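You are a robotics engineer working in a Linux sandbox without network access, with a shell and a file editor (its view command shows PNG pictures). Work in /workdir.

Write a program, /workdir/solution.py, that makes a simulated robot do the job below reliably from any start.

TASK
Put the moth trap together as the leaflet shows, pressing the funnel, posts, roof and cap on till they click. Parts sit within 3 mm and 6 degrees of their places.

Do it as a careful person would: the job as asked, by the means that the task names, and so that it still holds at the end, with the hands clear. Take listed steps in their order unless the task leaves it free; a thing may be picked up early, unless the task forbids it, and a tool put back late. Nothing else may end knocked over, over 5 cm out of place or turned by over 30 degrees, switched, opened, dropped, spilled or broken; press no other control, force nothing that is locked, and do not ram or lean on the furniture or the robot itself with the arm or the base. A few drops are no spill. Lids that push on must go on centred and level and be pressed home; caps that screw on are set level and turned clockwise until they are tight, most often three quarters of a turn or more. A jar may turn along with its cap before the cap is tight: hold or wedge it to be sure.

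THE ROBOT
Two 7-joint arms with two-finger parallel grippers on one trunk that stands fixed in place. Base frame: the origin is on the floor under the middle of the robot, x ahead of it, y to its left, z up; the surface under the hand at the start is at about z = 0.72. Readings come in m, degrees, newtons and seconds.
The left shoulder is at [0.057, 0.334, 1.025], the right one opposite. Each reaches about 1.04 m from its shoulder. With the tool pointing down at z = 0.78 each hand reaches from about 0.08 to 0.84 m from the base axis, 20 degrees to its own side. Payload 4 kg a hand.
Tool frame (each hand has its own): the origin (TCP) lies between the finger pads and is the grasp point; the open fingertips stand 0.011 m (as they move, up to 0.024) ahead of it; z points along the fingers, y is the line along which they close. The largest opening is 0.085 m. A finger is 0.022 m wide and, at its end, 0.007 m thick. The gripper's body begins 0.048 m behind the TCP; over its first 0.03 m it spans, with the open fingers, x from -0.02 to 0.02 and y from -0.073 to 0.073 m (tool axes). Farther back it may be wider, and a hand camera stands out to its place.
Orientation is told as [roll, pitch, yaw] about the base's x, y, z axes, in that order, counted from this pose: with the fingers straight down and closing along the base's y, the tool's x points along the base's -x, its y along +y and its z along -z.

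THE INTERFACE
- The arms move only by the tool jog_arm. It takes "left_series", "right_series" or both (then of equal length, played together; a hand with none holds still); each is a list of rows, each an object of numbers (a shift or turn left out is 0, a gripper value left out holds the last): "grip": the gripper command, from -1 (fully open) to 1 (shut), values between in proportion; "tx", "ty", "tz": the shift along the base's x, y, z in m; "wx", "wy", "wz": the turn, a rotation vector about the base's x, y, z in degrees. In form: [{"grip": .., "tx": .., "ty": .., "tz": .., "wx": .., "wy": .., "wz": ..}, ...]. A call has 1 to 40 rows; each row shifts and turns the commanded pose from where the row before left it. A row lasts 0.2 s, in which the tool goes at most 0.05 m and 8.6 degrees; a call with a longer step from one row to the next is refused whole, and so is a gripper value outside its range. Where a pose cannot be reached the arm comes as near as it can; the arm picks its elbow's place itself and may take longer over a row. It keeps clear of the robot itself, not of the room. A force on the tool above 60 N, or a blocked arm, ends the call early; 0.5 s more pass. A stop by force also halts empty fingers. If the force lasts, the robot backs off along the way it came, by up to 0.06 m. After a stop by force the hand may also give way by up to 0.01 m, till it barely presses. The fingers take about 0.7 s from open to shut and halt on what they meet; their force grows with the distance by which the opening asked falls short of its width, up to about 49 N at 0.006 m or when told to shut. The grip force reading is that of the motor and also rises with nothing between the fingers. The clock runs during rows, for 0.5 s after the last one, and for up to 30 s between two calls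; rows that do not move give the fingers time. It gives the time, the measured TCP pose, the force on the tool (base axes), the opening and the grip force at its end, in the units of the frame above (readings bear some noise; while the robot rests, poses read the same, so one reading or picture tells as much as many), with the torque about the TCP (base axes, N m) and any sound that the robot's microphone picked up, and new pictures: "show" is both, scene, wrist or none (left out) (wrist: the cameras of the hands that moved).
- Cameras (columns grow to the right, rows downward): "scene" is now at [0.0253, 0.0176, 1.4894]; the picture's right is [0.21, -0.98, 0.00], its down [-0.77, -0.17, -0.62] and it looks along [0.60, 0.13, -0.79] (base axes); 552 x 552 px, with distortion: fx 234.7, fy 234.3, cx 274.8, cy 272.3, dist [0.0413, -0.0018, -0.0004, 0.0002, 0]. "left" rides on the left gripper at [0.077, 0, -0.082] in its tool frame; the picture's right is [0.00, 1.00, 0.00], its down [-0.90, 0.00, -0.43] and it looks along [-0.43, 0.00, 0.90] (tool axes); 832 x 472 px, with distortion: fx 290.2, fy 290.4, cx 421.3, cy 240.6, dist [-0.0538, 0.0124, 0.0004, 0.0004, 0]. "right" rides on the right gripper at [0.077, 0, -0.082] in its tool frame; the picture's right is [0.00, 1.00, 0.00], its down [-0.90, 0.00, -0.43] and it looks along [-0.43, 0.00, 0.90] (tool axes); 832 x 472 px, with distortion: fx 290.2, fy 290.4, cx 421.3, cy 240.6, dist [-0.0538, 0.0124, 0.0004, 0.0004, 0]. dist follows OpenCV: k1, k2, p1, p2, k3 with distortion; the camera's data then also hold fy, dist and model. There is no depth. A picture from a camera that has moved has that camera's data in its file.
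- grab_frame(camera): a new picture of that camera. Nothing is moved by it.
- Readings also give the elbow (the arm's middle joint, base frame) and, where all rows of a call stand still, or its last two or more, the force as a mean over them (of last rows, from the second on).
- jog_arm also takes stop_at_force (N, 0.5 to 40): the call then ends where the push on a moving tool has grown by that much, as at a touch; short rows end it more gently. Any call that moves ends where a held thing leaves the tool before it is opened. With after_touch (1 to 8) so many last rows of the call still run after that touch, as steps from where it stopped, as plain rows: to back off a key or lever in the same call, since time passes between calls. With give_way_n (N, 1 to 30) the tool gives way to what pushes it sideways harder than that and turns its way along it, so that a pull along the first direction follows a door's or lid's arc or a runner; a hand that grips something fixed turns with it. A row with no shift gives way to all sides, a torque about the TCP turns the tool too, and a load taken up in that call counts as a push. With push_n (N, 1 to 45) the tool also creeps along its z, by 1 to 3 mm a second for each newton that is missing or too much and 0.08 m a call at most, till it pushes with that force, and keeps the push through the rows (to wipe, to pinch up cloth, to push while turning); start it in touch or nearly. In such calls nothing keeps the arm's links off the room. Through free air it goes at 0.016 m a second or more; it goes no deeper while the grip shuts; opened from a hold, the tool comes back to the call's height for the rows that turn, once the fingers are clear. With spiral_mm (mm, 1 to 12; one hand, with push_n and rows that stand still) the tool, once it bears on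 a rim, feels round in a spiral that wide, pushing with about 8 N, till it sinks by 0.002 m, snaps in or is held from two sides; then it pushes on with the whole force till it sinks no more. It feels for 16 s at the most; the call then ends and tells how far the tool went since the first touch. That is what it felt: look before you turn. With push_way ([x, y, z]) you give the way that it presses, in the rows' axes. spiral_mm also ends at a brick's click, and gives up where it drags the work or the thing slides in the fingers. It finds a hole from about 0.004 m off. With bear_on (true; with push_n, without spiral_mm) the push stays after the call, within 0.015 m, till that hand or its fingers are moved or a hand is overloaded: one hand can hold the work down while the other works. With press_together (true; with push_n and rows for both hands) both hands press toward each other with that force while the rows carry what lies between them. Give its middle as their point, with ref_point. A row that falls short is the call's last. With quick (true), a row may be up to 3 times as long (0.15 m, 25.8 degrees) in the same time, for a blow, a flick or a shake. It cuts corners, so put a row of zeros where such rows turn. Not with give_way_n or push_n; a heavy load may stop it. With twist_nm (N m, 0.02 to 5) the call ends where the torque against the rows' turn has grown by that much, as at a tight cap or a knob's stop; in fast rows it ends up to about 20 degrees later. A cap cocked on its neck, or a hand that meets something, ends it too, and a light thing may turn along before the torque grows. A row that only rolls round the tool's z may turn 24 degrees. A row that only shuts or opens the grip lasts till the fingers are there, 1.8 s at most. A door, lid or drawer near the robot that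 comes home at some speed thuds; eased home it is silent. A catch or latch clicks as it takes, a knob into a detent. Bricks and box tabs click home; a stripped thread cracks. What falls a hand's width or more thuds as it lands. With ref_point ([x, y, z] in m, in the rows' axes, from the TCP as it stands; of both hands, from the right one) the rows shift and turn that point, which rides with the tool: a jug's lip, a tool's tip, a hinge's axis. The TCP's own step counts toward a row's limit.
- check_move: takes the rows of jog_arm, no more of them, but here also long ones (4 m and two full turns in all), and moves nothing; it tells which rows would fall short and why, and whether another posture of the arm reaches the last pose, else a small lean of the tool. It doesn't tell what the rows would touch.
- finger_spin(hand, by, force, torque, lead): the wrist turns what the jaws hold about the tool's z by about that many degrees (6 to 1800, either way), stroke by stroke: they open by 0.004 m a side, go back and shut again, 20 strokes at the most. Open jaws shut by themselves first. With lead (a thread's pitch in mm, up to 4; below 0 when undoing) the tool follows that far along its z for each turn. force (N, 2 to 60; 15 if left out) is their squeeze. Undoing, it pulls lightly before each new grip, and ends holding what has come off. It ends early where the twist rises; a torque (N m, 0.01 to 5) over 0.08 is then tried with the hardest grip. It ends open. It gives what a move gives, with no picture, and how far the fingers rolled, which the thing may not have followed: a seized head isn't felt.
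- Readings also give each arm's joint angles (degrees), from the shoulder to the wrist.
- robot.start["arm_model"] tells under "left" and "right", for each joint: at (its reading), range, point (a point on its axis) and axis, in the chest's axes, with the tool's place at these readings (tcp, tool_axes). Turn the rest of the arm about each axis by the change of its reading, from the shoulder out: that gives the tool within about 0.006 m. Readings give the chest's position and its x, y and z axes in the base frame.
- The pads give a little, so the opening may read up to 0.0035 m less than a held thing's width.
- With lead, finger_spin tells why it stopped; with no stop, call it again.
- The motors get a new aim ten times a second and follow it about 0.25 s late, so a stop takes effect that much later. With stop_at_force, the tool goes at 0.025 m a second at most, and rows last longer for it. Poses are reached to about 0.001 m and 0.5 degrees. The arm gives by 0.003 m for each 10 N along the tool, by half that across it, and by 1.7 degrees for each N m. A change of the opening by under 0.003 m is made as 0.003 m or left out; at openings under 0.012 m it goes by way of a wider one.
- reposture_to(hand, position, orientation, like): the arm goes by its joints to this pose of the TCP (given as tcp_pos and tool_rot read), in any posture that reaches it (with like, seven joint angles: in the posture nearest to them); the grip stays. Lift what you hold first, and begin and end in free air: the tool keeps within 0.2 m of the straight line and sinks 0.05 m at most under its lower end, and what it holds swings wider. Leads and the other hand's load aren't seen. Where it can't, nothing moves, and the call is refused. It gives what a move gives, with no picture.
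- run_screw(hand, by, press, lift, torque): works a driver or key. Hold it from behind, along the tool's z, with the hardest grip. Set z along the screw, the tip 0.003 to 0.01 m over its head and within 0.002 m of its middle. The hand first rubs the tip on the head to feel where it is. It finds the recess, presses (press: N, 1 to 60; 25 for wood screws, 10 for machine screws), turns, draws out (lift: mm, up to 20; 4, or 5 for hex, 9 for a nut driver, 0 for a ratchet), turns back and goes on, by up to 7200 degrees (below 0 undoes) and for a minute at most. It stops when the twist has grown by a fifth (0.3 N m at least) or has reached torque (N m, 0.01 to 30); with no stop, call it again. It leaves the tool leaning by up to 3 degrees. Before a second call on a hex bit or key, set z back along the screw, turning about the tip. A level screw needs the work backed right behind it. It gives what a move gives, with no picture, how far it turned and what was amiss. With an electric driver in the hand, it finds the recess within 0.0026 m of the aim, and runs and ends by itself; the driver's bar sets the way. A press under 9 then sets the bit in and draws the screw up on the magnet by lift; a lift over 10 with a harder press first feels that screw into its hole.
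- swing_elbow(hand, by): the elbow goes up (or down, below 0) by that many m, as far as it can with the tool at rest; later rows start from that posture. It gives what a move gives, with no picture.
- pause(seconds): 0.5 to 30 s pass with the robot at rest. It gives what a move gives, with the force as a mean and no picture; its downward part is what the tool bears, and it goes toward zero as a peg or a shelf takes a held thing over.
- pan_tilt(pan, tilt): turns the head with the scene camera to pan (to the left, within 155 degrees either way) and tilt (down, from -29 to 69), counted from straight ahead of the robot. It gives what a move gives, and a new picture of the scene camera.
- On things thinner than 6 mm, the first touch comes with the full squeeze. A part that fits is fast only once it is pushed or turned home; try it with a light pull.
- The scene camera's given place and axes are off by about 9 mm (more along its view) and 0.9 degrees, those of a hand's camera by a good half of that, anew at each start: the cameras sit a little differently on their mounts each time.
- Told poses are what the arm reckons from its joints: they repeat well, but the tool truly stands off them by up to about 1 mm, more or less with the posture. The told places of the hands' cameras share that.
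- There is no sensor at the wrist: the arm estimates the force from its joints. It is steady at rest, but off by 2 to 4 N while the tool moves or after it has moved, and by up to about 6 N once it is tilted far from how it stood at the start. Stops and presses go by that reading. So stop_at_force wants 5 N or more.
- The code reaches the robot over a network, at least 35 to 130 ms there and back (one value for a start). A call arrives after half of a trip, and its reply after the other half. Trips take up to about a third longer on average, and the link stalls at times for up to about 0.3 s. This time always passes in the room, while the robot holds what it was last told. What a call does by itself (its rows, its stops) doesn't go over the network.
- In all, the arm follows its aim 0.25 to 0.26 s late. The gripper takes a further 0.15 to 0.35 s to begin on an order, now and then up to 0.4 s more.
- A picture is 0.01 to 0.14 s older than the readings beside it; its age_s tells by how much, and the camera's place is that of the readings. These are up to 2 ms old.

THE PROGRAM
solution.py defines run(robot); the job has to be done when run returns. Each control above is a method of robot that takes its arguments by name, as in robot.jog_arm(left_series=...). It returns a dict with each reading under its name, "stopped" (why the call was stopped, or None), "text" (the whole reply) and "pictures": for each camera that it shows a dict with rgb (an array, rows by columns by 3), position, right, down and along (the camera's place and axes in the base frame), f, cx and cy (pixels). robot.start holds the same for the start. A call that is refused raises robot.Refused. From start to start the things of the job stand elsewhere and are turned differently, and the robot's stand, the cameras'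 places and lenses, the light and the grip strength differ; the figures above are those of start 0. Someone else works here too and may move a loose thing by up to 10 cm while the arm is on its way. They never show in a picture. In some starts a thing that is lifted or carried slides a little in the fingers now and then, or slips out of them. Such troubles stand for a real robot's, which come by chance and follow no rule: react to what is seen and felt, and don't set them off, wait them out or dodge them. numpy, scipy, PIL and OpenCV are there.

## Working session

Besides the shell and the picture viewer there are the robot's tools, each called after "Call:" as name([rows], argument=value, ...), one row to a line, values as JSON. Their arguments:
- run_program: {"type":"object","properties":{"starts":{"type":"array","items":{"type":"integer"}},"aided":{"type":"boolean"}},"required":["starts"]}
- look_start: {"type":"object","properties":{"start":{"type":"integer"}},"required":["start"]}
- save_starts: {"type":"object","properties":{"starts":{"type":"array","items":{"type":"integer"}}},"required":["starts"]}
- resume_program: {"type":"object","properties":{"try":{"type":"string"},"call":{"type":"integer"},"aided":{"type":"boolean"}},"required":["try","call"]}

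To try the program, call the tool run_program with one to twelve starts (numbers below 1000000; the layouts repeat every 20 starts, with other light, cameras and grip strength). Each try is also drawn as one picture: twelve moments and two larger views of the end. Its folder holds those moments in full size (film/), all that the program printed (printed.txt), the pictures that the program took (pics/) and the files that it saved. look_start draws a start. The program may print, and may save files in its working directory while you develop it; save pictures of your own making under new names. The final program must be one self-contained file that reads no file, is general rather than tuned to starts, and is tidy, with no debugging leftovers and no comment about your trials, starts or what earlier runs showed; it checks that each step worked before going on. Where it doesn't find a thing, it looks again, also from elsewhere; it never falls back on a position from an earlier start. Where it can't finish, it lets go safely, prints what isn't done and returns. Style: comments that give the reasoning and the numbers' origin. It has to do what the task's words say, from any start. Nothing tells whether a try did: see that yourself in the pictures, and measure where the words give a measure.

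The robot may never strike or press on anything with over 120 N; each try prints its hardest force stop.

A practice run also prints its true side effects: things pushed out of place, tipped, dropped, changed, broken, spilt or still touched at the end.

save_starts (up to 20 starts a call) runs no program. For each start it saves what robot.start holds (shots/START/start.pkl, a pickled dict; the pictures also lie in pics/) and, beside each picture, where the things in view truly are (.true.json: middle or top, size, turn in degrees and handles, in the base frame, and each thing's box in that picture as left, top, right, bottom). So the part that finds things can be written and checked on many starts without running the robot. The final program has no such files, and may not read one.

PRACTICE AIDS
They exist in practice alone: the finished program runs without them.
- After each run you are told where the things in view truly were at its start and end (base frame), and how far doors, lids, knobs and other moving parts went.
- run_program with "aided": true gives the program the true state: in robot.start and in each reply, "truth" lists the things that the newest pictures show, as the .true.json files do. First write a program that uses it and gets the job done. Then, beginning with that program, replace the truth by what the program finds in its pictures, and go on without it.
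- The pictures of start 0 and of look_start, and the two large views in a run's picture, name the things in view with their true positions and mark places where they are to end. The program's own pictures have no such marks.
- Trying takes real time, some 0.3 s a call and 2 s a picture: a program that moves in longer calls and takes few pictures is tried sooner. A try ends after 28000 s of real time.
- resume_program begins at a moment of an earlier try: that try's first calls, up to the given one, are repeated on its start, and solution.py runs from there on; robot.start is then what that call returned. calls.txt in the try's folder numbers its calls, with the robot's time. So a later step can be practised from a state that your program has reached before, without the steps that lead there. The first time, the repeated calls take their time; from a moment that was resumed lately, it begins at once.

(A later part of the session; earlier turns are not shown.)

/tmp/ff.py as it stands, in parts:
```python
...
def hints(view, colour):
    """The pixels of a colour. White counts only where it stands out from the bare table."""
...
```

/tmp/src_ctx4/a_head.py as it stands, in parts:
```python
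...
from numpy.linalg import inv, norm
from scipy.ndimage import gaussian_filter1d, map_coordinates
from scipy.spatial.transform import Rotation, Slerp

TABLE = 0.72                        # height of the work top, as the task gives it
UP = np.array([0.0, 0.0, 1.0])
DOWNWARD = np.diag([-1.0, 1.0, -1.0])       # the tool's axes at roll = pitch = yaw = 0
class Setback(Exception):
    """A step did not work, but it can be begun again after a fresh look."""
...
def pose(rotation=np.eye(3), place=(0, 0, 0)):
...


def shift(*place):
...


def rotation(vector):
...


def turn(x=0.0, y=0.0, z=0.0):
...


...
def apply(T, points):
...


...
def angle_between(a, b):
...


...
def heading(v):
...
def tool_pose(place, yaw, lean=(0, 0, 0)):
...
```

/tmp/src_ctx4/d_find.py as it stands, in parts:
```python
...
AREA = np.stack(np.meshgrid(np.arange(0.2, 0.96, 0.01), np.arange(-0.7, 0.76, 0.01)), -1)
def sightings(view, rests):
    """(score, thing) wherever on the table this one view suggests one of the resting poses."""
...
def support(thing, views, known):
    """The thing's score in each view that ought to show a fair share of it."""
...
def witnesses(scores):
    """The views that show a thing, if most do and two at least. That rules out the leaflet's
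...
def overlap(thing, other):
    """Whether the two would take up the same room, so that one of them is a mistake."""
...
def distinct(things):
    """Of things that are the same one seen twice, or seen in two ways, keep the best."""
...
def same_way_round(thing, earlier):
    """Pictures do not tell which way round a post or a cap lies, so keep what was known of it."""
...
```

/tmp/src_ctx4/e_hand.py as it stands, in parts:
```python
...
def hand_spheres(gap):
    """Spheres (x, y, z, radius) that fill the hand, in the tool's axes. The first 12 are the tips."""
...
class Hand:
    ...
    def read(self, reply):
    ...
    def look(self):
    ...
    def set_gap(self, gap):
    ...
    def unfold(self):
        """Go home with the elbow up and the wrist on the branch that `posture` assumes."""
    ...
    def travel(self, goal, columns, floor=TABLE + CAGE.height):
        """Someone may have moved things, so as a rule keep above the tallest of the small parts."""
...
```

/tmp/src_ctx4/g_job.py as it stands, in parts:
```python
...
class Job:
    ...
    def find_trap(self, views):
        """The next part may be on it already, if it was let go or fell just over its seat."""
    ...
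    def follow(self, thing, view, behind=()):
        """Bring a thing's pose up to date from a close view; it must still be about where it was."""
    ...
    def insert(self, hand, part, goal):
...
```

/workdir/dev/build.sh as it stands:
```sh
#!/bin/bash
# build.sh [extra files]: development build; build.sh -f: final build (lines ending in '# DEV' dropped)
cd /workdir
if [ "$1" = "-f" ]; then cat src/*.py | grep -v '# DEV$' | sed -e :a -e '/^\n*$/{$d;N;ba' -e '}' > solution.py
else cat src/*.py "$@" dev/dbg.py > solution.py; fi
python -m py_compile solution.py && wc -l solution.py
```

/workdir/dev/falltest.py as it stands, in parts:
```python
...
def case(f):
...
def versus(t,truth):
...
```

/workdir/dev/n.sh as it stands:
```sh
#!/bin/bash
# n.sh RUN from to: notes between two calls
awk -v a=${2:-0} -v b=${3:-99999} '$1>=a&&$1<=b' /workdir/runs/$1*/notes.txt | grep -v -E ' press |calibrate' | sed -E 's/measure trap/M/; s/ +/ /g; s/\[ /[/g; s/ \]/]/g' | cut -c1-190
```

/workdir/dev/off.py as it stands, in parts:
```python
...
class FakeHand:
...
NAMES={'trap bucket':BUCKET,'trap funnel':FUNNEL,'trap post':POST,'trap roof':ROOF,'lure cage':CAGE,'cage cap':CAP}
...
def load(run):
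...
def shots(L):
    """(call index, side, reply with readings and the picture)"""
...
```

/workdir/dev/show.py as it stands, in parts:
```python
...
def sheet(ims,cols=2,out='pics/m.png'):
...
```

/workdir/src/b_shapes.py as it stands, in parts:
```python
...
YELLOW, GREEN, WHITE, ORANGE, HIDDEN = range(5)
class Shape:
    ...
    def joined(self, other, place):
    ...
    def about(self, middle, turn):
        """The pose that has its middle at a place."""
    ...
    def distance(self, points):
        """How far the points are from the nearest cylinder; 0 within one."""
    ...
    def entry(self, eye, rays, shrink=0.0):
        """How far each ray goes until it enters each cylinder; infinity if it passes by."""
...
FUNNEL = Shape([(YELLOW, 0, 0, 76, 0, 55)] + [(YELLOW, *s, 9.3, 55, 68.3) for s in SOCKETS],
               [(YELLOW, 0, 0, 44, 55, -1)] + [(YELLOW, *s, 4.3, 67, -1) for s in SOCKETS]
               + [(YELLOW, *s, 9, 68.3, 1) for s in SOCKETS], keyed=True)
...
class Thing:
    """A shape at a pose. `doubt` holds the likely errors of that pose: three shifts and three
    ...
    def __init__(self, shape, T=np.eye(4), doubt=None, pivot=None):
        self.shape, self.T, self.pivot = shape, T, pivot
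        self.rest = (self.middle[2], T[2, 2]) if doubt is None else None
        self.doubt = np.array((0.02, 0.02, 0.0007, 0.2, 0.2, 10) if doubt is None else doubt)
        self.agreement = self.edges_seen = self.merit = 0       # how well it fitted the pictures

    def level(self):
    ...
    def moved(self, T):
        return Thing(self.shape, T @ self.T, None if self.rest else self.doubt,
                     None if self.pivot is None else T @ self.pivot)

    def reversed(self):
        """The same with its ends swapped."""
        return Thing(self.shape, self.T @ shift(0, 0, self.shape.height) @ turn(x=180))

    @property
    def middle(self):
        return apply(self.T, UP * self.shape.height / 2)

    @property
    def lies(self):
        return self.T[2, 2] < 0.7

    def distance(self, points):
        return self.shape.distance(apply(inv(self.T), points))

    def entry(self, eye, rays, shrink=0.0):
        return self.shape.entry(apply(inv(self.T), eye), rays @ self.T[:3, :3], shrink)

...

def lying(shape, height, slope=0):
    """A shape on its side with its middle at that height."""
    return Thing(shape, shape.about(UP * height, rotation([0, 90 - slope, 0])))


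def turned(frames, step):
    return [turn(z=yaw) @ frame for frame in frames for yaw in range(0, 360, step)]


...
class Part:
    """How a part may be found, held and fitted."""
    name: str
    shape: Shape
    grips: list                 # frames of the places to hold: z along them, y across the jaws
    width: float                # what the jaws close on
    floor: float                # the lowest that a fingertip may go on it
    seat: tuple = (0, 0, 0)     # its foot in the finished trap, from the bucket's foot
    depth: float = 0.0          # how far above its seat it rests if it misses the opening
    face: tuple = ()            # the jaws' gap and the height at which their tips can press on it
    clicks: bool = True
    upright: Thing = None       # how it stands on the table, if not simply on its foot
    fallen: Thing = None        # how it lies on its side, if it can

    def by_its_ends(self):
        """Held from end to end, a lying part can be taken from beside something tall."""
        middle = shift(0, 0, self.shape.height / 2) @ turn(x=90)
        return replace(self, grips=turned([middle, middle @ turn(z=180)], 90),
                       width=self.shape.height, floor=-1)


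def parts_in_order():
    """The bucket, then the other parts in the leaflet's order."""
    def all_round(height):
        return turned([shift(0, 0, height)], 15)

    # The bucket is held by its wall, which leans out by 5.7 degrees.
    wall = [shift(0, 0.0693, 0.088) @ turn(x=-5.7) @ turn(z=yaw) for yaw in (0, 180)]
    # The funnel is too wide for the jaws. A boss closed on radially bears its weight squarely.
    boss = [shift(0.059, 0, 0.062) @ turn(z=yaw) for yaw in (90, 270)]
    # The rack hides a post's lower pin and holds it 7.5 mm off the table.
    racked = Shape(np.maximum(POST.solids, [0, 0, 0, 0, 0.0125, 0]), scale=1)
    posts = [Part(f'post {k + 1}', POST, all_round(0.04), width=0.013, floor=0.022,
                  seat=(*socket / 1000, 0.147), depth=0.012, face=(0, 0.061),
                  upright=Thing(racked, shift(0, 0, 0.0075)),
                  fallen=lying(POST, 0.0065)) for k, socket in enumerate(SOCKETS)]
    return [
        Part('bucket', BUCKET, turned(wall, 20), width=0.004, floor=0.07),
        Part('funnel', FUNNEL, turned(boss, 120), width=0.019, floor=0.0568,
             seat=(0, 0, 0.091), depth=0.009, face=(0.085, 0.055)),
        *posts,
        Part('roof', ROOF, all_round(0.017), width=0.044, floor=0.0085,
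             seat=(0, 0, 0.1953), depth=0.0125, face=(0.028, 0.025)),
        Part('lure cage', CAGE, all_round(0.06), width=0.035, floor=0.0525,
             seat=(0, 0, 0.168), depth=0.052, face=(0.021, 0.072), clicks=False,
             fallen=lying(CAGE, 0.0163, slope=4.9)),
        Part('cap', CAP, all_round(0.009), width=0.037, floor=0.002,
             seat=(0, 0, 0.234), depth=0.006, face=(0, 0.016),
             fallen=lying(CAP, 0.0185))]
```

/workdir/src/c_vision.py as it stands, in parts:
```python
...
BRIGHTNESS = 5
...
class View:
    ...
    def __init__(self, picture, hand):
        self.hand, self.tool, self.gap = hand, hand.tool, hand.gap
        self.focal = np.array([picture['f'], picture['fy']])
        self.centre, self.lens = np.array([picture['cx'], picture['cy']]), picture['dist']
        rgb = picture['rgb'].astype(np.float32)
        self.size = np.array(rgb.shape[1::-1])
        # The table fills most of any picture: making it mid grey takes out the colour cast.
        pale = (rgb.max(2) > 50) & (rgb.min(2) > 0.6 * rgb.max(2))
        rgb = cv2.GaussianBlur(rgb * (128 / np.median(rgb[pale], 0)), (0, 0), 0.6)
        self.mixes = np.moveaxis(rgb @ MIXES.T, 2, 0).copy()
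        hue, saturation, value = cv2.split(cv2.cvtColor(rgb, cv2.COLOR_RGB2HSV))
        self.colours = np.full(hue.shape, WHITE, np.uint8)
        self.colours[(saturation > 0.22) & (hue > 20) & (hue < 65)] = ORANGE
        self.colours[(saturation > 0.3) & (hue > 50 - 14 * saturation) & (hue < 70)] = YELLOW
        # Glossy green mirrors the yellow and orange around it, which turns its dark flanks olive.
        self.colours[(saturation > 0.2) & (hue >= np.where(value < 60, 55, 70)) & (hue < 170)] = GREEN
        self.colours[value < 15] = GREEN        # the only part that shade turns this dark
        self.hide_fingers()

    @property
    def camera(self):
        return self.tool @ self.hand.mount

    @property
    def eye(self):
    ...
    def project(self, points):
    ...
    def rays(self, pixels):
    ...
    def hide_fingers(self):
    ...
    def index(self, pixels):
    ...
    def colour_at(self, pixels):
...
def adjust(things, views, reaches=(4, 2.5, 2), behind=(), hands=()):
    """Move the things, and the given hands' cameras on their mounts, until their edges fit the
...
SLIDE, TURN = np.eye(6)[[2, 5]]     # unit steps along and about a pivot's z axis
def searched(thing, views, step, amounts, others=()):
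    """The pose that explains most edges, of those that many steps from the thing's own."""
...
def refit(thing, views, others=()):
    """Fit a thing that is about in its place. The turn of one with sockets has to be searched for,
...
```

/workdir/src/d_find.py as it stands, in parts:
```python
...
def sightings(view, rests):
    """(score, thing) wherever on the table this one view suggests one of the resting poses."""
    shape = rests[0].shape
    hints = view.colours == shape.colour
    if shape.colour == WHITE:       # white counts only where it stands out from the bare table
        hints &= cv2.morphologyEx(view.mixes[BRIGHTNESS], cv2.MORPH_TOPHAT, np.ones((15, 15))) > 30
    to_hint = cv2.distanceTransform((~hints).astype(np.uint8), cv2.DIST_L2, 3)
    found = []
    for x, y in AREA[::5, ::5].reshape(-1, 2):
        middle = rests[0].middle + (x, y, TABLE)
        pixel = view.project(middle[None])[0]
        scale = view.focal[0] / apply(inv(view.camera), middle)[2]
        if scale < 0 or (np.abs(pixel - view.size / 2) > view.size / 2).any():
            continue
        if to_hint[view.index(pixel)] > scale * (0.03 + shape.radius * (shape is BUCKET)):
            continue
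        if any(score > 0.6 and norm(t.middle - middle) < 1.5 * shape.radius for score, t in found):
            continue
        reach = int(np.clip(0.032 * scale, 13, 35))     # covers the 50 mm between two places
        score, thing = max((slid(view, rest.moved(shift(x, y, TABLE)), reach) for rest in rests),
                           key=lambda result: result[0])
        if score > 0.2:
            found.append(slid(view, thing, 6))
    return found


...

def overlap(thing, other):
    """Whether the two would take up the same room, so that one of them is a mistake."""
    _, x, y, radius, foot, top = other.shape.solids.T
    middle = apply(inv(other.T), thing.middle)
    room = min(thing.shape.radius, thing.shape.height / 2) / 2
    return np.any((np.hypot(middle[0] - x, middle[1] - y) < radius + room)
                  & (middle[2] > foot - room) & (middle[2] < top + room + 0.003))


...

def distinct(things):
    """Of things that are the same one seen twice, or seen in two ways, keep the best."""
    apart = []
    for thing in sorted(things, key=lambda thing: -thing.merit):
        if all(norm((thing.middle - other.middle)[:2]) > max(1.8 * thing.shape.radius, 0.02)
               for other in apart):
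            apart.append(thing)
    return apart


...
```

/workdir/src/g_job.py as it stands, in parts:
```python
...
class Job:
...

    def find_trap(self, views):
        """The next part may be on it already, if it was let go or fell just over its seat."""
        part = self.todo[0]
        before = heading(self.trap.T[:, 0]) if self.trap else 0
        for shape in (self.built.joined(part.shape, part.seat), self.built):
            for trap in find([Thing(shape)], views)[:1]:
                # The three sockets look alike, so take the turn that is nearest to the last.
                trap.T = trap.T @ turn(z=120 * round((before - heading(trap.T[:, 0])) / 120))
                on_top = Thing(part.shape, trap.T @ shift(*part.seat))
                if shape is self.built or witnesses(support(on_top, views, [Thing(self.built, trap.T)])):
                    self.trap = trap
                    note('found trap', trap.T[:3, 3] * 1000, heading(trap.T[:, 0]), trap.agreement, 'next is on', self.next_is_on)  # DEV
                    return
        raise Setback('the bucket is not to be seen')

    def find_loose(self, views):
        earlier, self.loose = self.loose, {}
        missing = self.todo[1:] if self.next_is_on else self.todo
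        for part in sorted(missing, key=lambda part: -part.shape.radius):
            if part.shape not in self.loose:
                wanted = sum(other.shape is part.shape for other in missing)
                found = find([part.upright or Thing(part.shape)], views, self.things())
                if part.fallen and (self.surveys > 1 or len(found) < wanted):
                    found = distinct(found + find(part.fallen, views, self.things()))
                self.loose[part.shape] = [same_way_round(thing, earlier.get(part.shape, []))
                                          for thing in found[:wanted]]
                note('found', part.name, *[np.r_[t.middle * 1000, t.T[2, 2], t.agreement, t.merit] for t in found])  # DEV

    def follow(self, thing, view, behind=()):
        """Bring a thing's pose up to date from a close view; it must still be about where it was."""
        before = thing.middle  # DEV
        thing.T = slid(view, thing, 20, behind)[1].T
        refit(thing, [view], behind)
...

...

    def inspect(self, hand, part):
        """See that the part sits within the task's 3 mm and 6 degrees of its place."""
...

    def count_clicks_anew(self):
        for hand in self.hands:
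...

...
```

```bash
cd /workdir; mv /tmp/ff.py /tmp/ff_old.py; cat > /tmp/sub.py <<'E'
def sub(f,a,b):
    f='/workdir/src/'+f; s=open(f).read(); assert s.count(a)==1,(f,s.count(a),a); open(f,'w').write(s.replace(a,b))
def between(f,a,b,new):
    f='/workdir/src/'+f; s=open(f).read(); assert s.count(a)==1,(f,s.count(a),a); i=s.index(a); j=s.index(b,i) if b else len(s); open(f,'w').write(s[:i]+new+s[j:])
E
cp /tmp/sub.py dev/sub.py; python - <<'E'
exec(open('/workdir/dev/sub.py').read())
sub('a_head.py','from scipy.ndimage import gaussian_filter1d, map_coordinates\n','from scipy.ndimage import gaussian_filter1d, label, map_coordinates\nfrom scipy.optimize import minimize\n')
f='b_shapes.py'
between(f,'def lying(','def turned(','''def lying(shape, height, slope=0):
    """A shape on its side with its middle at that height, every 15 degrees round."""
    return [Thing(shape, turn(z=yaw) @ shape.about(UP * height, rotation([0, 90 - slope, 0])))
            for yaw in range(0, 180 if shape.two_way else 360, 15)]


''')
sub(f,"    fallen: Thing = None        # how it lies on its side, if it can","    fallen: tuple = ()          # how it may lie on the table after a fall")
sub(f,'''        self.agreement = self.edges_seen = self.merit = 0       # how well it fitted the pictures
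''','''        self.propped = False                    # whether it leans on something or lies on top of it
        self.agreement = self.edges_seen = 0    # the share and number of its edges that were found
''')
sub(f,'''    @property
    def lies(self):''','''    @property
    def merit(self):
        return self.edges_seen * self.agreement ** 2

    @property
    def lies(self):''')
between(f,'    def by_its_ends(self):','def parts_in_order','''    def held_otherwise(self):
        """For a part that has fallen awkwardly: the funnel by a boss from any side, any other from
        end to end, which needs no room between it and something tall beside it."""
        if self.shape is FUNNEL:
            return replace(self, grips=[grip @ turn(z=yaw) for grip in self.grips
                                        for yaw in (-30, -15, 15, 30)])
        middle = shift(0, 0, self.shape.height / 2) @ turn(x=90)
        return replace(self, grips=turned([middle, middle @ turn(z=180)], 90),
                       width=self.shape.height, floor=-1)


''')
f='c_vision.py'
sub(f,'''        self.hide_fingers()

''','''        self.hide_fingers()
        # The pixels that hint at a part of each colour. White has to stand out from the table.
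        self.hints = [self.colours == colour for colour in (YELLOW, GREEN, WHITE)]
        self.hints[WHITE] &= cv2.morphologyEx(self.mixes[BRIGHTNESS], cv2.MORPH_TOPHAT,
                                              np.ones((45, 45))) > 30

''')
f='d_find.py'
between(f,"    hints = view.colours == shape.colour","    found = []","    to_hint = cv2.distanceTransform((~view.hints[shape.colour]).astype(np.uint8), cv2.DIST_L2, 3)\n")
between(f,'def overlap(','def distinct(','''def overlap(thing, known):
    """Whether it would take up the room of a known thing, so that it must be a mistake."""
    room = min(thing.shape.radius, thing.shape.height / 2) / 3
    return any(other.distance(thing.middle) < room for other in known)


def find(rests, views, known=()):
    """All things that rest on the table in one of these ways, the surest first."""
    guesses = sorted(((score, view, thing) for view in views for score, thing in sightings(view, rests)
                      if score > 0.35 and not overlap(thing, known)), key=lambda guess: -guess[0])
    tried, found = [], []
    for _, view, thing in guesses:
        if len(tried) < 40 and all(norm(thing.middle - middle) > 0.008 for middle in tried):
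            tried.append(thing.middle)
            if agreeing := witnesses(support(thing, views, known)):
                refit(thing, agreeing if view.hand.calibrated else [view], known)
                if thing.agreement > 0.5 and not overlap(thing, known):
                    found.append(thing)
    return distinct(found)


class Poll:
    """What some pixels of a view tell of a missing part: 1 where they have its colour, -1 where
    they have another, and 0 where they show a finger or a known thing of that colour."""

    def __init__(self, view, pixels, colour, known):
        self.eye, self.rays = view.eye, view.rays(pixels)
        self.votes = np.where(view.hints[colour][view.index(pixels)], 1, -1)
        self.votes[view.colour_at(pixels) == HIDDEN] = 0
        self.lengths = (TABLE - self.eye[2]) / np.minimum(self.rays[:, 2], -0.01)
        for thing in known:
            entries = thing.entry(self.eye, self.rays, -0.002)
            self.lengths = np.minimum(self.lengths, entries.min(1))
            self.votes[np.isfinite(entries[:, thing.shape.solids[:, 0] == colour]).any(1)] = 0

    def votes_for(self, thing):
        return self.votes[thing.entry(self.eye, self.rays).min(1) < self.lengths].sum()


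def clouds(colour, views, known):
    """The middles of the largest clouds of points, up to the trap's height, in which the views
    agree to see a colour that no known thing accounts for."""
    cells = np.array([np.insert(AREA, 2, TABLE + z, axis=2) for z in np.arange(0.005, 0.26, 0.01)])
    likely = sum(view.hints[colour][view.index(view.project(cells.reshape(-1, 3)))]
                 for view in views).reshape(cells.shape[:3]) >= 2
    points, votes = cells[likely], 0
    for view in views:
        poll = Poll(view, view.project(points), colour, known)
        in_sight = norm(points - view.eye, axis=1) < poll.lengths
        votes = votes + np.minimum(poll.votes, 2 * poll.votes) * in_sight      # a no counts double
    likely[likely] = votes >= 2
    labels, count = label(likely, np.ones((3, 3, 3)))
    groups = sorted((cells[labels == k + 1] for k in range(count)), key=len, reverse=True)
    return [group.mean(0) for group in groups[:30]]


def silhouette_fits(shape, middle, views, known):
    """The two poses near a place, ends swapped, in which the shape covers most of its colour."""
    size = np.hypot(shape.radius, shape.height / 2)
    grid = np.mgrid[-1.4:1.4:36j, -1.4:1.4:36j].reshape(2, -1).T * size
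    polls = [Poll(view, view.project(middle) + grid * view.focal / norm(middle - view.eye),
                  shape.colour, known) for view in views]

    def placed(values):     # three shifts in sizes and two tilts in steps of 60 degrees
        return Thing(shape, shape.about(middle + values[:3] * size, rotation([*values[3:] * 60, 0])))

    def loss(values):
        thing = placed(values)
        return -sum(poll.votes_for(thing) for poll in polls)

    tilts = np.mgrid[-3:3:19j, -3:3:19j].reshape(2, -1).T
    starts = sorted((np.r_[0, 0, 0, tilt] for tilt in tilts if norm(tilt) <= 3), key=loss)
    opposite = next(s for s in starts if placed(s).T[:, 2] @ placed(starts[0]).T[:, 2] < 0)
    return [placed(minimize(loss, start, method='Nelder-Mead', options={
        'initial_simplex': start + 0.2 * np.eye(6, 5), 'xatol': 0.01, 'fatol': 3}).x).T
        for start in (starts[0], opposite)]


def find_propped(shape, views, known):
    """Things of a shape in any pose, such as leaning on the bucket or lying on the rack."""
    found = []
    for middle in clouds(shape.colour, views, known):
        for T in silhouette_fits(shape, middle, views, known):
            free = Thing(shape, T, np.repeat([0.01, 10], 3))
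            adjust([free], views, (8, 5), known)
            if free.agreement > 0.3:
                refit(free, views, known)
                thing = free.reversed() if shape.two_way and free.T[2, 2] < 0 else Thing(shape, free.T)
                thing.propped = True
                # Free to take any pose, it must fit clearly better than one that rests on the table.
                thing.agreement, thing.edges_seen = free.agreement, 0.8 * free.edges_seen
                if thing.agreement > 0.6 and thing.merit > 60 and not overlap(thing, known):
                    found.append(thing)
    return found


''')
f='g_job.py'
between(f,'    def find_trap(','    def follow(','''    def find_trap(self, views):
        """The next part may be on it already, if it was let go or fell just over its seat."""
        part = self.todo[0]
        grown = self.built.joined(part.shape, part.seat)
        found = distinct(find([Thing(self.built)], views) + find([Thing(grown)], views))
        if not found:
            raise Setback('the bucket is not to be seen')
        # The three sockets look alike, so take the turn that is nearest to the last.
        trap, before = found[0], heading(self.trap.T[:, 0]) if self.trap else 0
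        trap.T = trap.T @ turn(z=120 * round((before - heading(trap.T[:, 0])) / 120))
        self.trap = trap
        trap.shape = grown if not self.holder and self.sits(part, views) else self.built
        note('found trap', trap.T[:3, 3] * 1000, heading(trap.T[:, 0]), trap.agreement, 'next is on', self.next_is_on)  # DEV

    def find_loose(self, views):
        earlier, self.loose = self.loose, {}
        missing = self.todo[1:] if self.next_is_on else self.todo
        for part in sorted(missing, key=lambda part: -part.shape.radius):
            if part.shape not in self.loose:
                wanted = sum(other.shape is part.shape for other in missing)
                found = find([part.upright or Thing(part.shape)], views, self.things())
                if part.fallen and (self.surveys > 1 or len(found) < wanted):
                    found = distinct(found + find(part.fallen, views, self.things()))
                sure = [thing for thing in found if thing.agreement > 0.78]
                if self.surveys > 1 and len(sure) < wanted:
                    found = distinct(found + find_propped(part.shape, views, self.things() + sure))
                self.loose[part.shape] = [same_way_round(thing, earlier.get(part.shape, []))
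                                          for thing in found[:wanted]]
                note('found', part.name, *[np.r_[t.middle * 1000, t.T[2, 2], t.agreement, t.merit, t.propped] for t in found])  # DEV

''')
between(f,'    def inspect(','    def count_clicks_anew','''    def sits(self, part, views):
        """Whether the part shows within the task's 3 mm and 6 degrees of its place."""
        seat, under = self.trap.T @ shift(*part.seat), [Thing(self.built, self.trap.T)]
        placed = Thing(part.shape, seat, (0.002, 0.002, 0.002, 3, 3, 3))
        if len(views) > 1:      # one view cannot tell a part that stands proud
            placed.T = searched(placed, views, SLIDE, np.arange(0, 16, 2) / 1000, under)
        adjust([placed], views, behind=under)
        off = norm(placed.middle - Thing(part.shape, seat).middle)
        note('sits', off * 1000, angle_between(placed.T[:3, 2], UP), placed.agreement, placed.edges_seen, 'clicked', self.clicked)  # DEV
        return placed.agreement > 0.45 and off < 0.003 and angle_between(placed.T[:3, 2], UP) < 6

    def inspect(self, hand, part):
        if not self.sits(part, [self.follow(self.trap, hand.look())]):
            raise Setback('it does not sit in its place')

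''')
E
cat > /tmp/t3.py <<'E'
exec(open('/workdir/dev/falltest.py').read())
from multiprocessing import Pool
N=[]
def note(*a):
    if a[0]=='sits': N.append('sits '+' '.join('%.2f'%x for x in a[1:5]))
def one(f):
    N.clear(); job,views,truth=case(f); t0=time.process_time()
    for h in job.hands: h.held=None
    try: job.find_trap(views); job.find_loose(views)
    except Setback as e: return f[11:-4]+' '+str(e)
    out=f[11:-4]+' %s on=%d %s'%(job.todo[0].name,job.next_is_on,N[0]); bad=''
    b=[x['centre'] for x in truth if x['name']=='trap bucket']
    if b and norm(job.trap.middle[:2]-b[0][:2])>.002: bad+=' TRAP off %.0f'%(norm(job.trap.middle[:2]-b[0][:2])*1000)
    for shape,things in job.loose.items():
        name=[k for k in NAMES if NAMES[k] is shape][0].split()[1]
        if len(things)<sum(p.shape is shape for p in job.todo)-job.next_is_on*(shape is job.todo[0].shape): bad+=' MISSING '+name
        for t in things:
            v=versus(t,truth)
            if t.propped or t.lies or min([norm(t.middle-x['centre']) for x in truth])>.003: bad+=' | %s%s %s %.2f %d'%(name,'*'*t.propped,v,t.agreement,t.merit)
    return out+bad+' cpu %.0f'%(time.process_time()-t0)
for l in Pool(2).imap(one,[f for a in sys.argv[1:] for f in sorted(glob.glob('/tmp/falls/%s*.pkl'%a))]): print(l,flush=True)
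E
cp /tmp/t3.py dev/falls.py; export OMP_NUM_THREADS=1 OPENBLAS_NUM_THREADS=1; time python dev/falls.py 0 2>&1 | cut -c1-220
```

```text
multiprocessing.pool.RemoteTraceback: 
"""
Traceback (most recent call last):
  File "/workdir/dev/falls.py", line 9, in one
    try: job.find_trap(views); job.find_loose(views)
         ~~~~~~~~~~~~~^^^^^^^
  File "/workdir/src/g_job.py", line 84, in find_trap
    trap.shape = grown if not self.holder and self.sits(part, views) else self.built
                                              ~~~~~~~~~^^^^^^^^^^^^^
  File "/workdir/src/g_job.py", line 327, in sits
    note('sits', off * 1000, angle_between(placed.T[:3, 2], UP), placed.agreement, placed.edges_seen, 'clicked', self.clicked)  # DEV
                                                                                                                 ^^^^^^^^^^^^
  File "/workdir/src/g_job.py", line 340, in clicked
    return any(hand.clicks for hand in self.hands)
  File "/workdir/src/g_job.py", line 340, in <genexpr>
    return any(hand.clicks for hand in self.hands)
               ^^^^^^^^^^^
AttributeError: 'FakeHand' object has no attribute 'clicks'
"""

The above exception was the direct cause of the following exception:

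Traceback (most recent call last):
  File "/workdir/dev/falls.py", line 21, in <module>
    for l in Pool(2).imap(one,[f for a in sys.argv[1:] for f in sorted(glob.glob('/tmp/falls/%s*.pkl'%a))]): print(l,flush=True)
             ~~~~~~~~~~~~^^^^^^^^^^^^^^^^^^^^^^^^^^^^^^^^^^^^^^^^^^^^^^^^^^^^^^^^^^^^^^^^^^^^^^^^^^^^^^^^^^
AttributeError: 'FakeHand' object has no attribute 'clicks'
real	0m6.324s
user	0m9.798s
sys	0m0.402s
```

```bash
cd /workdir; sed -i 's/for h in job.hands: h.held=None/for h in job.hands: h.held=None; h.clicks=0/' dev/falls.py; export OMP_NUM_THREADS=1 OPENBLAS_NUM_THREADS=1; time python dev/falls.py 0 2>&1 | cut -c1-220 | tail -40
```

```text
Still running in the background as job /tmp/bash_jobs.1000/6bf9d8c75b6b (pid 5165).
```

```bash
cat /tmp/bash_jobs.1000/6bf9d8c75b6b/stdout /tmp/bash_jobs.1000/6bf9d8c75b6b/stderr
```

```text
016_46_144 post 2 on=0 sits 0.00 0.08 0.00 0.00 | post off [-0.6 -0.7 -0.9] tilt 90.0/90 0.86 439 cpu 45
016_46_207 post 3 on=0 sits 0.00 0.07 0.00 0.00 | post off [-0.8 -0.8 -1. ] tilt 90.0/90 0.87 420 cpu 44
019_52_182 post 3 on=0 sits 2.10 2.93 0.10 17.00 | post off [-0.1 -1.1 -0.8] tilt 90.0/90 0.82 122 cpu 30
021_60_105 post 1 on=0 sits 0.09 0.09 0.01 2.00 | post off [-0.3 -0.1 -0.2] tilt 90.0/90 0.84 326 cpu 37
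021_62_116 post 1 on=0 sits 13.47 2.91 0.02 12.00 | post off [ 0.2  0.2 -0.1] tilt 90.0/90 0.86 299 cpu 39
021_62_38 funnel on=0 sits 1.72 0.19 0.05 72.00 cpu 36
021_63_205 post 1 on=0 sits 0.00 0.21 0.00 0.00 MISSING post cpu 44
021_63_308 post 3 on=1 sits 0.32 0.39 0.99 198.00 cpu 25
021_63_92 post 1 on=0 sits 0.00 0.09 0.00 0.00 | post* off [-1.  -1.  -0.6] tilt 0.4/0 0.86 118 | post* off [-1.1 -0.1  0.1] tilt 0.6/0 0.80 87 cpu 40
021_65_149 post 2 on=0 sits 0.41 0.43 0.04 9.00 | post* off [-0.3 -0.1 -0.5] tilt 23.4/25 0.79 198 cpu 51
021_65_204 post 3 on=0 sits 14.20 2.04 0.02 8.00 | post* off [-1.  -0.4 -1.5] tilt 25.1/25 0.78 159 cpu 48
021_65_37 funnel on=0 sits 11.89 2.40 0.05 65.00 cpu 30
022_66_241 roof on=0 sits 14.15 2.83 0.05 57.00 cpu 28
022_66_307 lure cage on=0 sits 2.34 1.99 0.08 13.00 | cage off [-0.4  0.1  0.8] tilt 84.9/85 0.81 290 cpu 24
022_66_38 funnel on=0 sits 10.23 1.83 0.05 66.00 cpu 29
022_66_69 funnel on=0 sits 15.19 3.03 0.04 94.00 cpu 32
022_68_56 funnel on=0 sits 1.49 2.63 0.04 52.00 cpu 36
022_68_89 funnel on=0 sits 10.07 1.44 0.06 139.00 | funnel* off [ 0.4 -0.1  0.4] tilt 50.2/50 0.83 964 cpu 47
022_72_251 roof on=0 sits 14.11 1.56 0.05 51.00 cpu 25
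022_72_38 funnel on=0 sits 15.53 2.54 0.03 45.00 cpu 42
022_72_92 funnel on=0 sits 2.34 1.19 0.05 111.00 cpu 33
022_73_229 roof on=0 sits 14.43 3.37 0.05 73.00 | roof* off [0.1 1.5 2.4] tilt 82.8/83 0.80 367 cpu 36
022_73_61 funnel on=0 sits 1.01 0.67 0.05 65.00 | roof off [0.7 3.2 1.8] tilt 0.6/0 0.98 1093 | post off [2.4 2.4 1.6] tilt 0.1/0 0.83 119 | post off [1.6 2.2 1.6] tilt 0.1/0 0.81 98 | post off [1.4 2.3 1.7] tilt 0.1/0 0
022_74_202 lure cage on=0 sits 6.61 0.46 0.02 4.00 | cage off [ 0.1 -0.1 -0.3] tilt 85.1/85 0.74 137 cpu 42
022_75_259 roof on=0 sits 12.63 1.09 0.05 53.00 cpu 26
022_75_325 lure cage on=0 sits 10.32 0.45 0.01 1.00 cpu 21
022_75_358 lure cage on=0 sits 0.86 1.39 0.02 5.00 cpu 27
022_75_37 funnel on=0 sits 8.17 0.71 0.03 45.00 cpu 28
022_75_90 funnel on=0 sits 14.74 2.04 0.03 73.00 cpu 49
022_78_146 post 1 on=0 sits 0.00 0.08 0.00 0.00 cpu 38
022_78_286 roof on=0 sits 15.02 0.99 0.06 78.00 | roof* off [1.7 0.4 1.3] tilt 83.4/84 0.83 332 cpu 42
022_78_65 funnel on=0 sits 3.67 3.66 0.07 101.00 cpu 35
022_79_57 funnel on=0 sits 14.35 1.53 0.04 48.00 | funnel* off [-1.1  0.   0.5] tilt 49.5/49 0.83 619 cpu 49

real	10m52.257s
user	20m12.506s
sys	0m0.807s
```

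```bash
cd /workdir; grep -h "measure trap" runs/0{19,2}*/notes.txt | awk '{print $(NF-1)}' | sort -n | awk '{a[NR]=$1} END{print NR, a[1],a[2],a[3],a[4],a[5],a[6],a[8],a[10],a[int(NR*.1)],a[int(NR*.5)]}'; grep -H "measure trap" runs/0{19,2}*/notes.txt | awk '$(NF-1)<0.55{print $1,$(NF-1),$NF}' | head -20;  grep -h "inspect" runs/0{19,2}*/notes.txt | awk '{print $5}' | sort -n | head -8 | tr '\n' ' '; dev/n.sh 022_start75 325 372 | cut -c1-200
```

```text
256 0.07 0.12 0.2 0.24 0.4 0.51 0.59 0.61 0.65 0.79
runs/021_start63/notes.txt:138 0.4 14
runs/021_start63/notes.txt:149 0.07 2
runs/021_start63/notes.txt:160 0.12 5
runs/021_start63/notes.txt:269 0.24 11
runs/021_start63/notes.txt:278 0.2 8
runs/021_start63/notes.txt:289 0.51 20
0.0 0.54 0.56 0.58 0.6 0.61 0.62 0.65 343 found trap [390.61 -30.87 720.09] 14.84 0.79 next is on False
343 found cap [831.24 41.16 729.04 1. 0.95 0.77]
343 found lure cage [436.74 51.55 756.35 1. 0.9 0.58]
344 plan lure cage right 11.04 [0.44 0.06 0.8 -122.02 -18.51 11.81 0.] [0.39 -0.03 0.97 -15.14 -5.86 -21.16 0.]
347 follow [436.46 51.5 756.09] [-0.28 -0.05 -0.25] 0.92 116
349 follow [435.89 50.76 755.41] [-0.57 -0.74 -0.69] 0.87 112
355 SETBACK lure cage the fingers met something on their way down
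```

```bash
cd /workdir; python - <<'E'
import pickle,numpy as np
L=pickle.load(open('runs/022_start75/log.pkl','rb'))
for i in range(348,356):
    n,kw,r=L[i]; print(i,n,r.get('right_tcp_pos'),r.get('right_tool_rot'),r.get('right_finger_gap'),r.get('right_wrist_force'),(r.get('stopped') or '')[:90],[(t['name'][5:],t['centre']) for t in r.get('truth') or [] if 'roof' in t['name'] or 'lure' in t['name']])
E
grep -n -i "touch" runs/022_start75/calls.txt | head -3; ls runs/022_start75 runs/022_start75/pics | head -12; cat dev/zoom.py
```

```text
348 grab_frame None None None None  [('cage', [0.437, 0.052, 0.756]), ('roof', [0.391, -0.03, 0.928])]
349 jog_arm [0.4381, 0.0547, 0.8232] [0.4, -22.6, -123.2] 0.0598 [1.9, -0.5, 3.9]  [('cage', [0.437, 0.052, 0.756]), ('roof', [0.39, -0.03, 0.928])]
350 jog_arm [0.4384, 0.0552, 0.8233] [0.3, -22.3, -123.2] 0.0598 [2.5, 0.7, 4.8]  [('cage', [0.437, 0.052, 0.756]), ('roof', [0.39, -0.03, 0.928])]
351 jog_arm [0.438, 0.0552, 0.8232] [0.1, -22.3, -123.0] 0.0598 [1.5, 2.8, 7.6]  [('cage', [0.437, 0.052, 0.756]), ('roof', [0.39, -0.03, 0.928])]
352 jog_arm [0.438, 0.0551, 0.8232] [0.0, -22.5, -123.3] 0.0598 [0.7, 2.6, 9.8]  [('cage', [0.437, 0.052, 0.756]), ('roof', [0.39, -0.03, 0.928])]
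353 jog_arm [0.4388, 0.0553, 0.8233] [0.2, -22.4, -123.4] 0.0598 [-0.6, 1.9, 11.6]  [('cage', [0.437, 0.052, 0.756]), ('roof', [0.39, -0.03, 0.928])]
354 jog_arm [0.4389, 0.0547, 0.823] [-0.1, -22.4, -123.1] 0.0598 [0.1, 1.1, -1.1] stopped in row 4 (right hand): the force on the tool changed by as much as was asked; the  [('cage', [0.437, 0.052, 0.756]), ('roof', [0.39, -0.032, 0.928])]
355 jog_arm [0.3304, -0.4322, 1.0497] [-0.4, 0.1, -54.9] 0.0598 [-0.9, 1.6, 0.8]  [('cage', [0.437, 0.052, 0.756]), ('roof', [0.39, -0.032, 0.928])]
runs/022_start75:
calls.txt
film
film.png
log.pkl
notes.txt
pics
printed.txt
solution.py

runs/022_start75/pics:
000_left.json
"""zoom.py RUN:call:cx:cy:half ... -> enlarged crops"""
exec(open('/workdir/dev/off.py').read())
ims=[]; logs={}
for s in sys.argv[1:]:
    run_,c,x,y,h=s.split(':'); c,x,y,h=map(int,(c,x,y,h))
    L=logs.setdefault(run_,None) or load(run_); logs[run_]=L
    rgb=list(L[c][2]['pictures'].values())[0]['rgb']
    rgb=(255*(rgb/255.)**.6).astype(np.uint8)
    ims.append(np.array(Image.fromarray(rgb).crop((x-h,y-h,x+h,y+h)).resize((480,480),Image.LANCZOS)))
sheet(ims,min(3,len(ims)))
```

```bash
cd /workdir; cat > dev/x3.py <<'E'


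def run(robot):
    job=Job(robot); L,R=job.hands
    for h in job.hands: h.unfold()
    L.travel(tool_pose((0.5,0.08,0.93),0),np.zeros((0,4)))
    R.travel(tool_pose((0.5,-0.22,0.96),-90,(50,0,0)),np.zeros((0,4)))
    L.set_gap(.06)
    for yaw in (0,90,180):
        L.travel(tool_pose((0.5,0.08,0.93),yaw),np.zeros((0,4)))
        R.look()
E
dev/build.sh dev/x3.py
```

```text
1586 solution.py
```

Call:
run_program(starts=[0], aided=true)

```text
start 0: the program ran to its end; ended at 28 s after 11 calls; force stops 0; side effects: none; picture: runs/024_start0/film.png
truly, at the start (base frame, m): trap bucket middle [0.66, 0.1, 0.77], turned -90.0 degrees; lure cage middle [0.678, 0.452, 0.756], turned -112.0 degrees; trap funnel middle [0.523, 0.3, 0.754], turned -62.0 degrees; trap post middle [0.522, -0.111, 0.758], turned -73.0 degrees; trap post middle [0.536, -0.159, 0.758], turned -73.0 degrees; trap post middle [0.55, -0.207, 0.758], turned -73.0 degrees; trap roof middle [0.742, -0.116, 0.733], turned 173.0 degrees; cage cap middle [0.59, 0.568, 0.728], turned 16.0 degrees; post rack middle [0.536, -0.159, 0.73], turned -73.0 degrees; cage stand middle [0.59, 0.48, 0.733], turned -90.0 degrees
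truly, at the end (base frame, m): trap bucket middle [0.66, 0.1, 0.77], turned -90.0 degrees; lure cage middle [0.678, 0.452, 0.756], turned -112.0 degrees; trap funnel middle [0.523, 0.3, 0.754], turned -62.0 degrees; trap post middle [0.522, -0.111, 0.758], turned -73.0 degrees; trap post middle [0.536, -0.159, 0.758], turned -73.0 degrees; trap post middle [0.55, -0.207, 0.758], turned -73.0 degrees; trap roof middle [0.742, -0.116, 0.733], turned 173.0 degrees; cage cap middle [0.59, 0.568, 0.728], turned 16.0 degrees; post rack middle [0.536, -0.159, 0.73], turned -73.0 degrees
calls 12 cpu 0
```

```bash
cd /workdir; cat > /tmp/t4.py <<'E'
exec(open('/workdir/dev/off.py').read())
L=load('024_start0'); H=FakeHand('right'); ims=[]
p=L[0][2]['pictures']['right']; H.view(L[0][2]); H.mount=inv(H.tool)@pose(Rotation.from_matrix(np.c_[p['right'],p['down'],p['along']]).as_matrix(),p['position'])
for i,s,r in shots(L):
    v=H.view(r); T=pose(Rotation.from_euler('xyz',r['left_tool_rot'],degrees=True).as_matrix()@DOWNWARD,r['left_tcp_pos'])
    im=cv2.resize((255*(v.rgb/255)**.6).astype(np.uint8),None,fx=2,fy=2,interpolation=cv2.INTER_CUBIC)
    S=hand_spheres(.06); C=apply(T,S[:,:3]); P=v.project(C); m=np.zeros(im.shape[:2],np.uint8)
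    for c,p,s in zip(C,P,S): cv2.circle(m,tuple((p*2).astype(int)),int(2*s[3]*290/apply(inv(v.camera),c)[2]),1,-1)
    im[(cv2.dilate(m,np.ones((3,3),np.uint8))-m)>0]=(255,0,0)
    x,y=(v.project(apply(T,[[0,0,-.08]]))[0]*2).astype(int); ims.append(im[max(y-260,0):y+260,x-220:x+220]); print(x,y,norm(v.eye-T[:3,3]),v.eye)
sheet(ims,3)
E
python /tmp/t4.py
```

```text
Traceback (most recent call last):
  File "/tmp/t4.py", line 8, in <module>
    for c,p,s in zip(C,P,S): cv2.circle(m,tuple((p*2).astype(int)),int(2*s[3]*290/apply(inv(v.camera),c)[2]),1,-1)
                             ~~~~~~~~~~^^^^^^^^^^^^^^^^^^^^^^^^^^^^^^^^^^^^^^^^^^^^^^^^^^^^^^^^^^^^^^^^^^^^^^^^^^^
cv2.error: OpenCV(4.12.0) /io/opencv/modules/imgproc/src/drawing.cpp:1912: error: (-215:Assertion failed) radius >= 0 && thickness <= MAX_THICKNESS && 0 <= shift && shift <= XY_SHIFT in function 'circle'
```

View /workdir/pics/m.png

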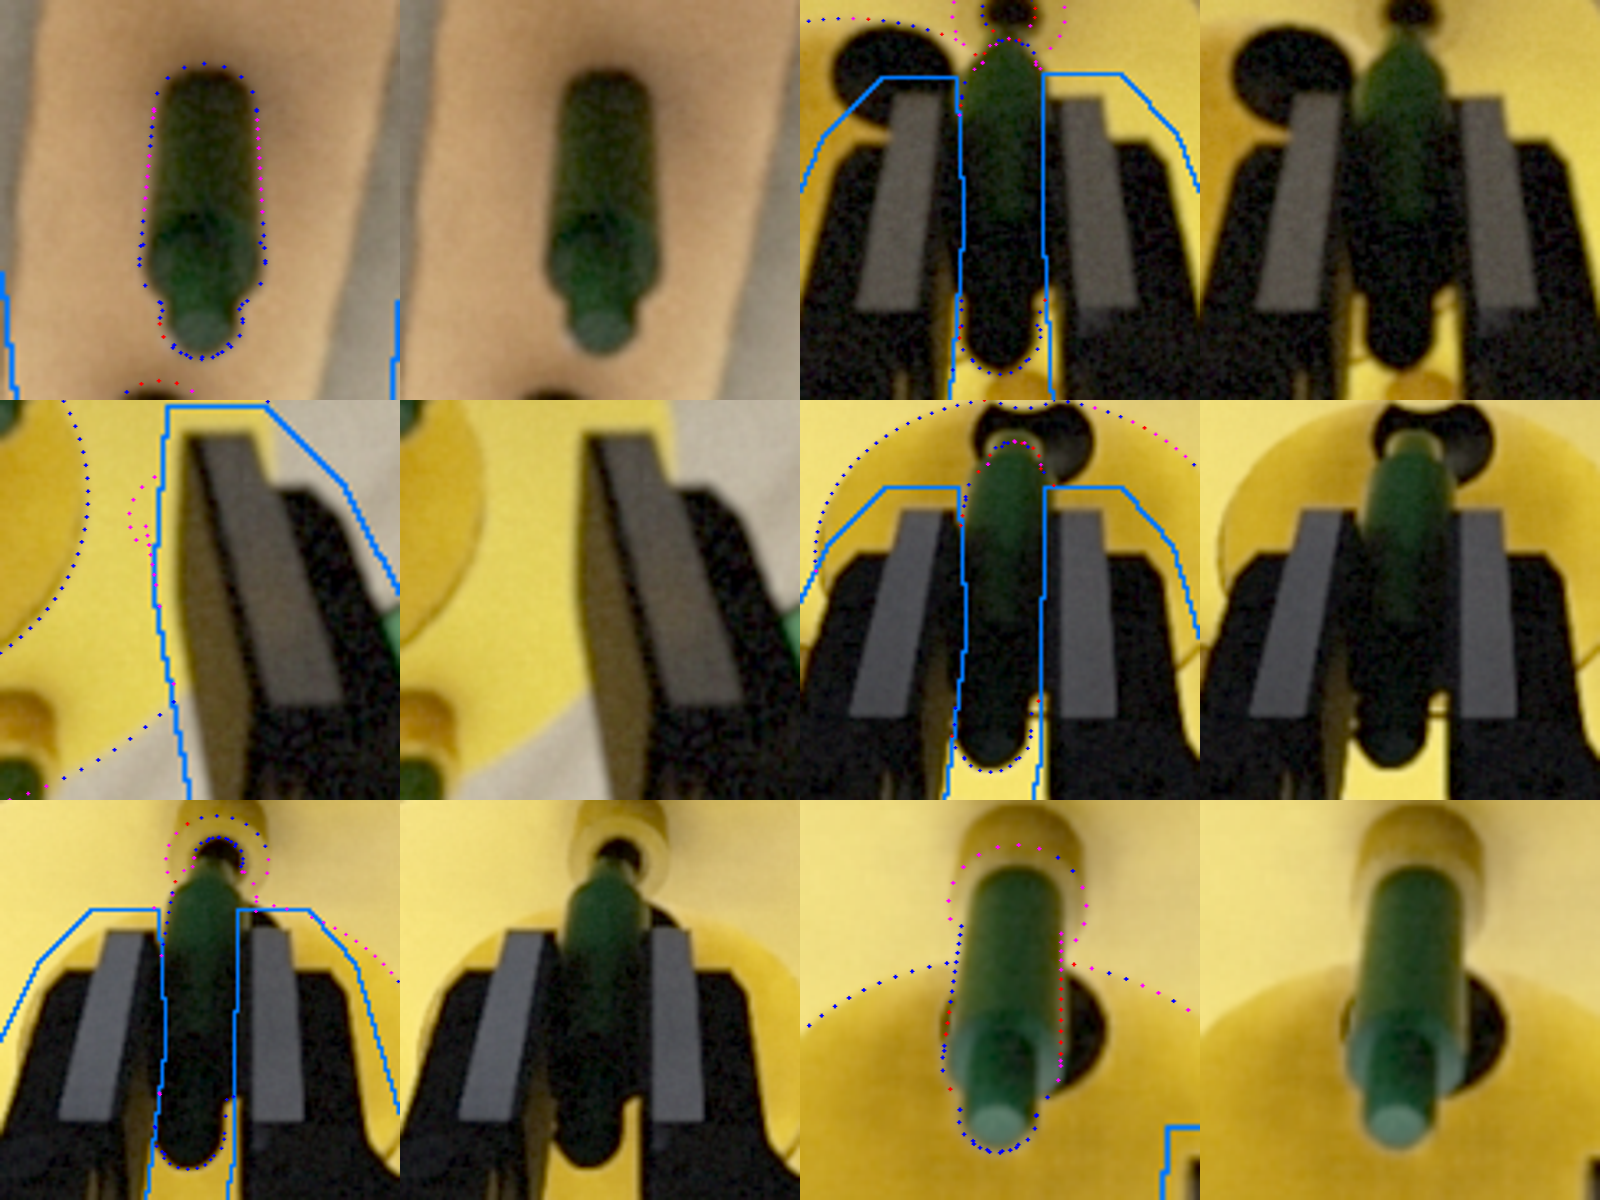

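```bash
cd /workdir; sed -i 's/R.travel(tool_pose((0.5,-0.22,0.96),-90,(50,0,0))/R.travel(tool_pose((0.5,-0.2,1.0),-150),np.zeros((0,4))); R.travel(tool_pose((0.5,-0.12,1.04),-270,(52,0,0))/' dev/x3.py; dev/build.sh dev/x3.py; sed -i 's/024_start0/025_start0/' /tmp/t4.py
```

```text
1586 solution.py
```

Call:
run_program(starts=[0], aided=true)

```text
start 0: the program ran to its end; ended at 36 s after 12 calls; force stops 0; side effects: none; picture: runs/025_start0/film.png
truly, at the start (base frame, m): trap bucket middle [0.66, 0.1, 0.77], turned -90.0 degrees; lure cage middle [0.678, 0.452, 0.756], turned -112.0 degrees; trap funnel middle [0.523, 0.3, 0.754], turned -62.0 degrees; trap post middle [0.522, -0.111, 0.758], turned -73.0 degrees; trap post middle [0.536, -0.159, 0.758], turned -73.0 degrees; trap post middle [0.55, -0.207, 0.758], turned -73.0 degrees; trap roof middle [0.742, -0.116, 0.733], turned 173.0 degrees; cage cap middle [0.59, 0.568, 0.728], turned 16.0 degrees; post rack middle [0.536, -0.159, 0.73], turned -73.0 degrees; cage stand middle [0.59, 0.48, 0.733], turned -90.0 degrees
truly, at the end (base frame, m): trap bucket middle [0.66, 0.1, 0.77], turned -90.0 degrees; lure cage middle [0.678, 0.452, 0.756], turned -112.0 degrees; trap funnel middle [0.523, 0.3, 0.754], turned -62.0 degrees; trap post middle [0.522, -0.111, 0.758], turned -73.0 degrees; trap post middle [0.536, -0.159, 0.758], turned -73.0 degrees; trap post middle [0.55, -0.207, 0.758], turned -73.0 degrees; trap roof middle [0.742, -0.116, 0.733], turned 173.0 degrees; cage cap middle [0.59, 0.568, 0.728], turned 16.0 degrees; post rack middle [0.536, -0.159, 0.73], turned -73.0 degrees
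calls 13 cpu 0
```

```bash
cd /workdir; python /tmp/t4.py
```

```text
840 572 0.3269149729684763 [ 0.4998 -0.2317  1.0296]
841 573 0.3264159768067196 [ 0.4998 -0.2317  1.0296]
840 573 0.32729984223448566 [ 0.4998 -0.2317  1.0296]
```

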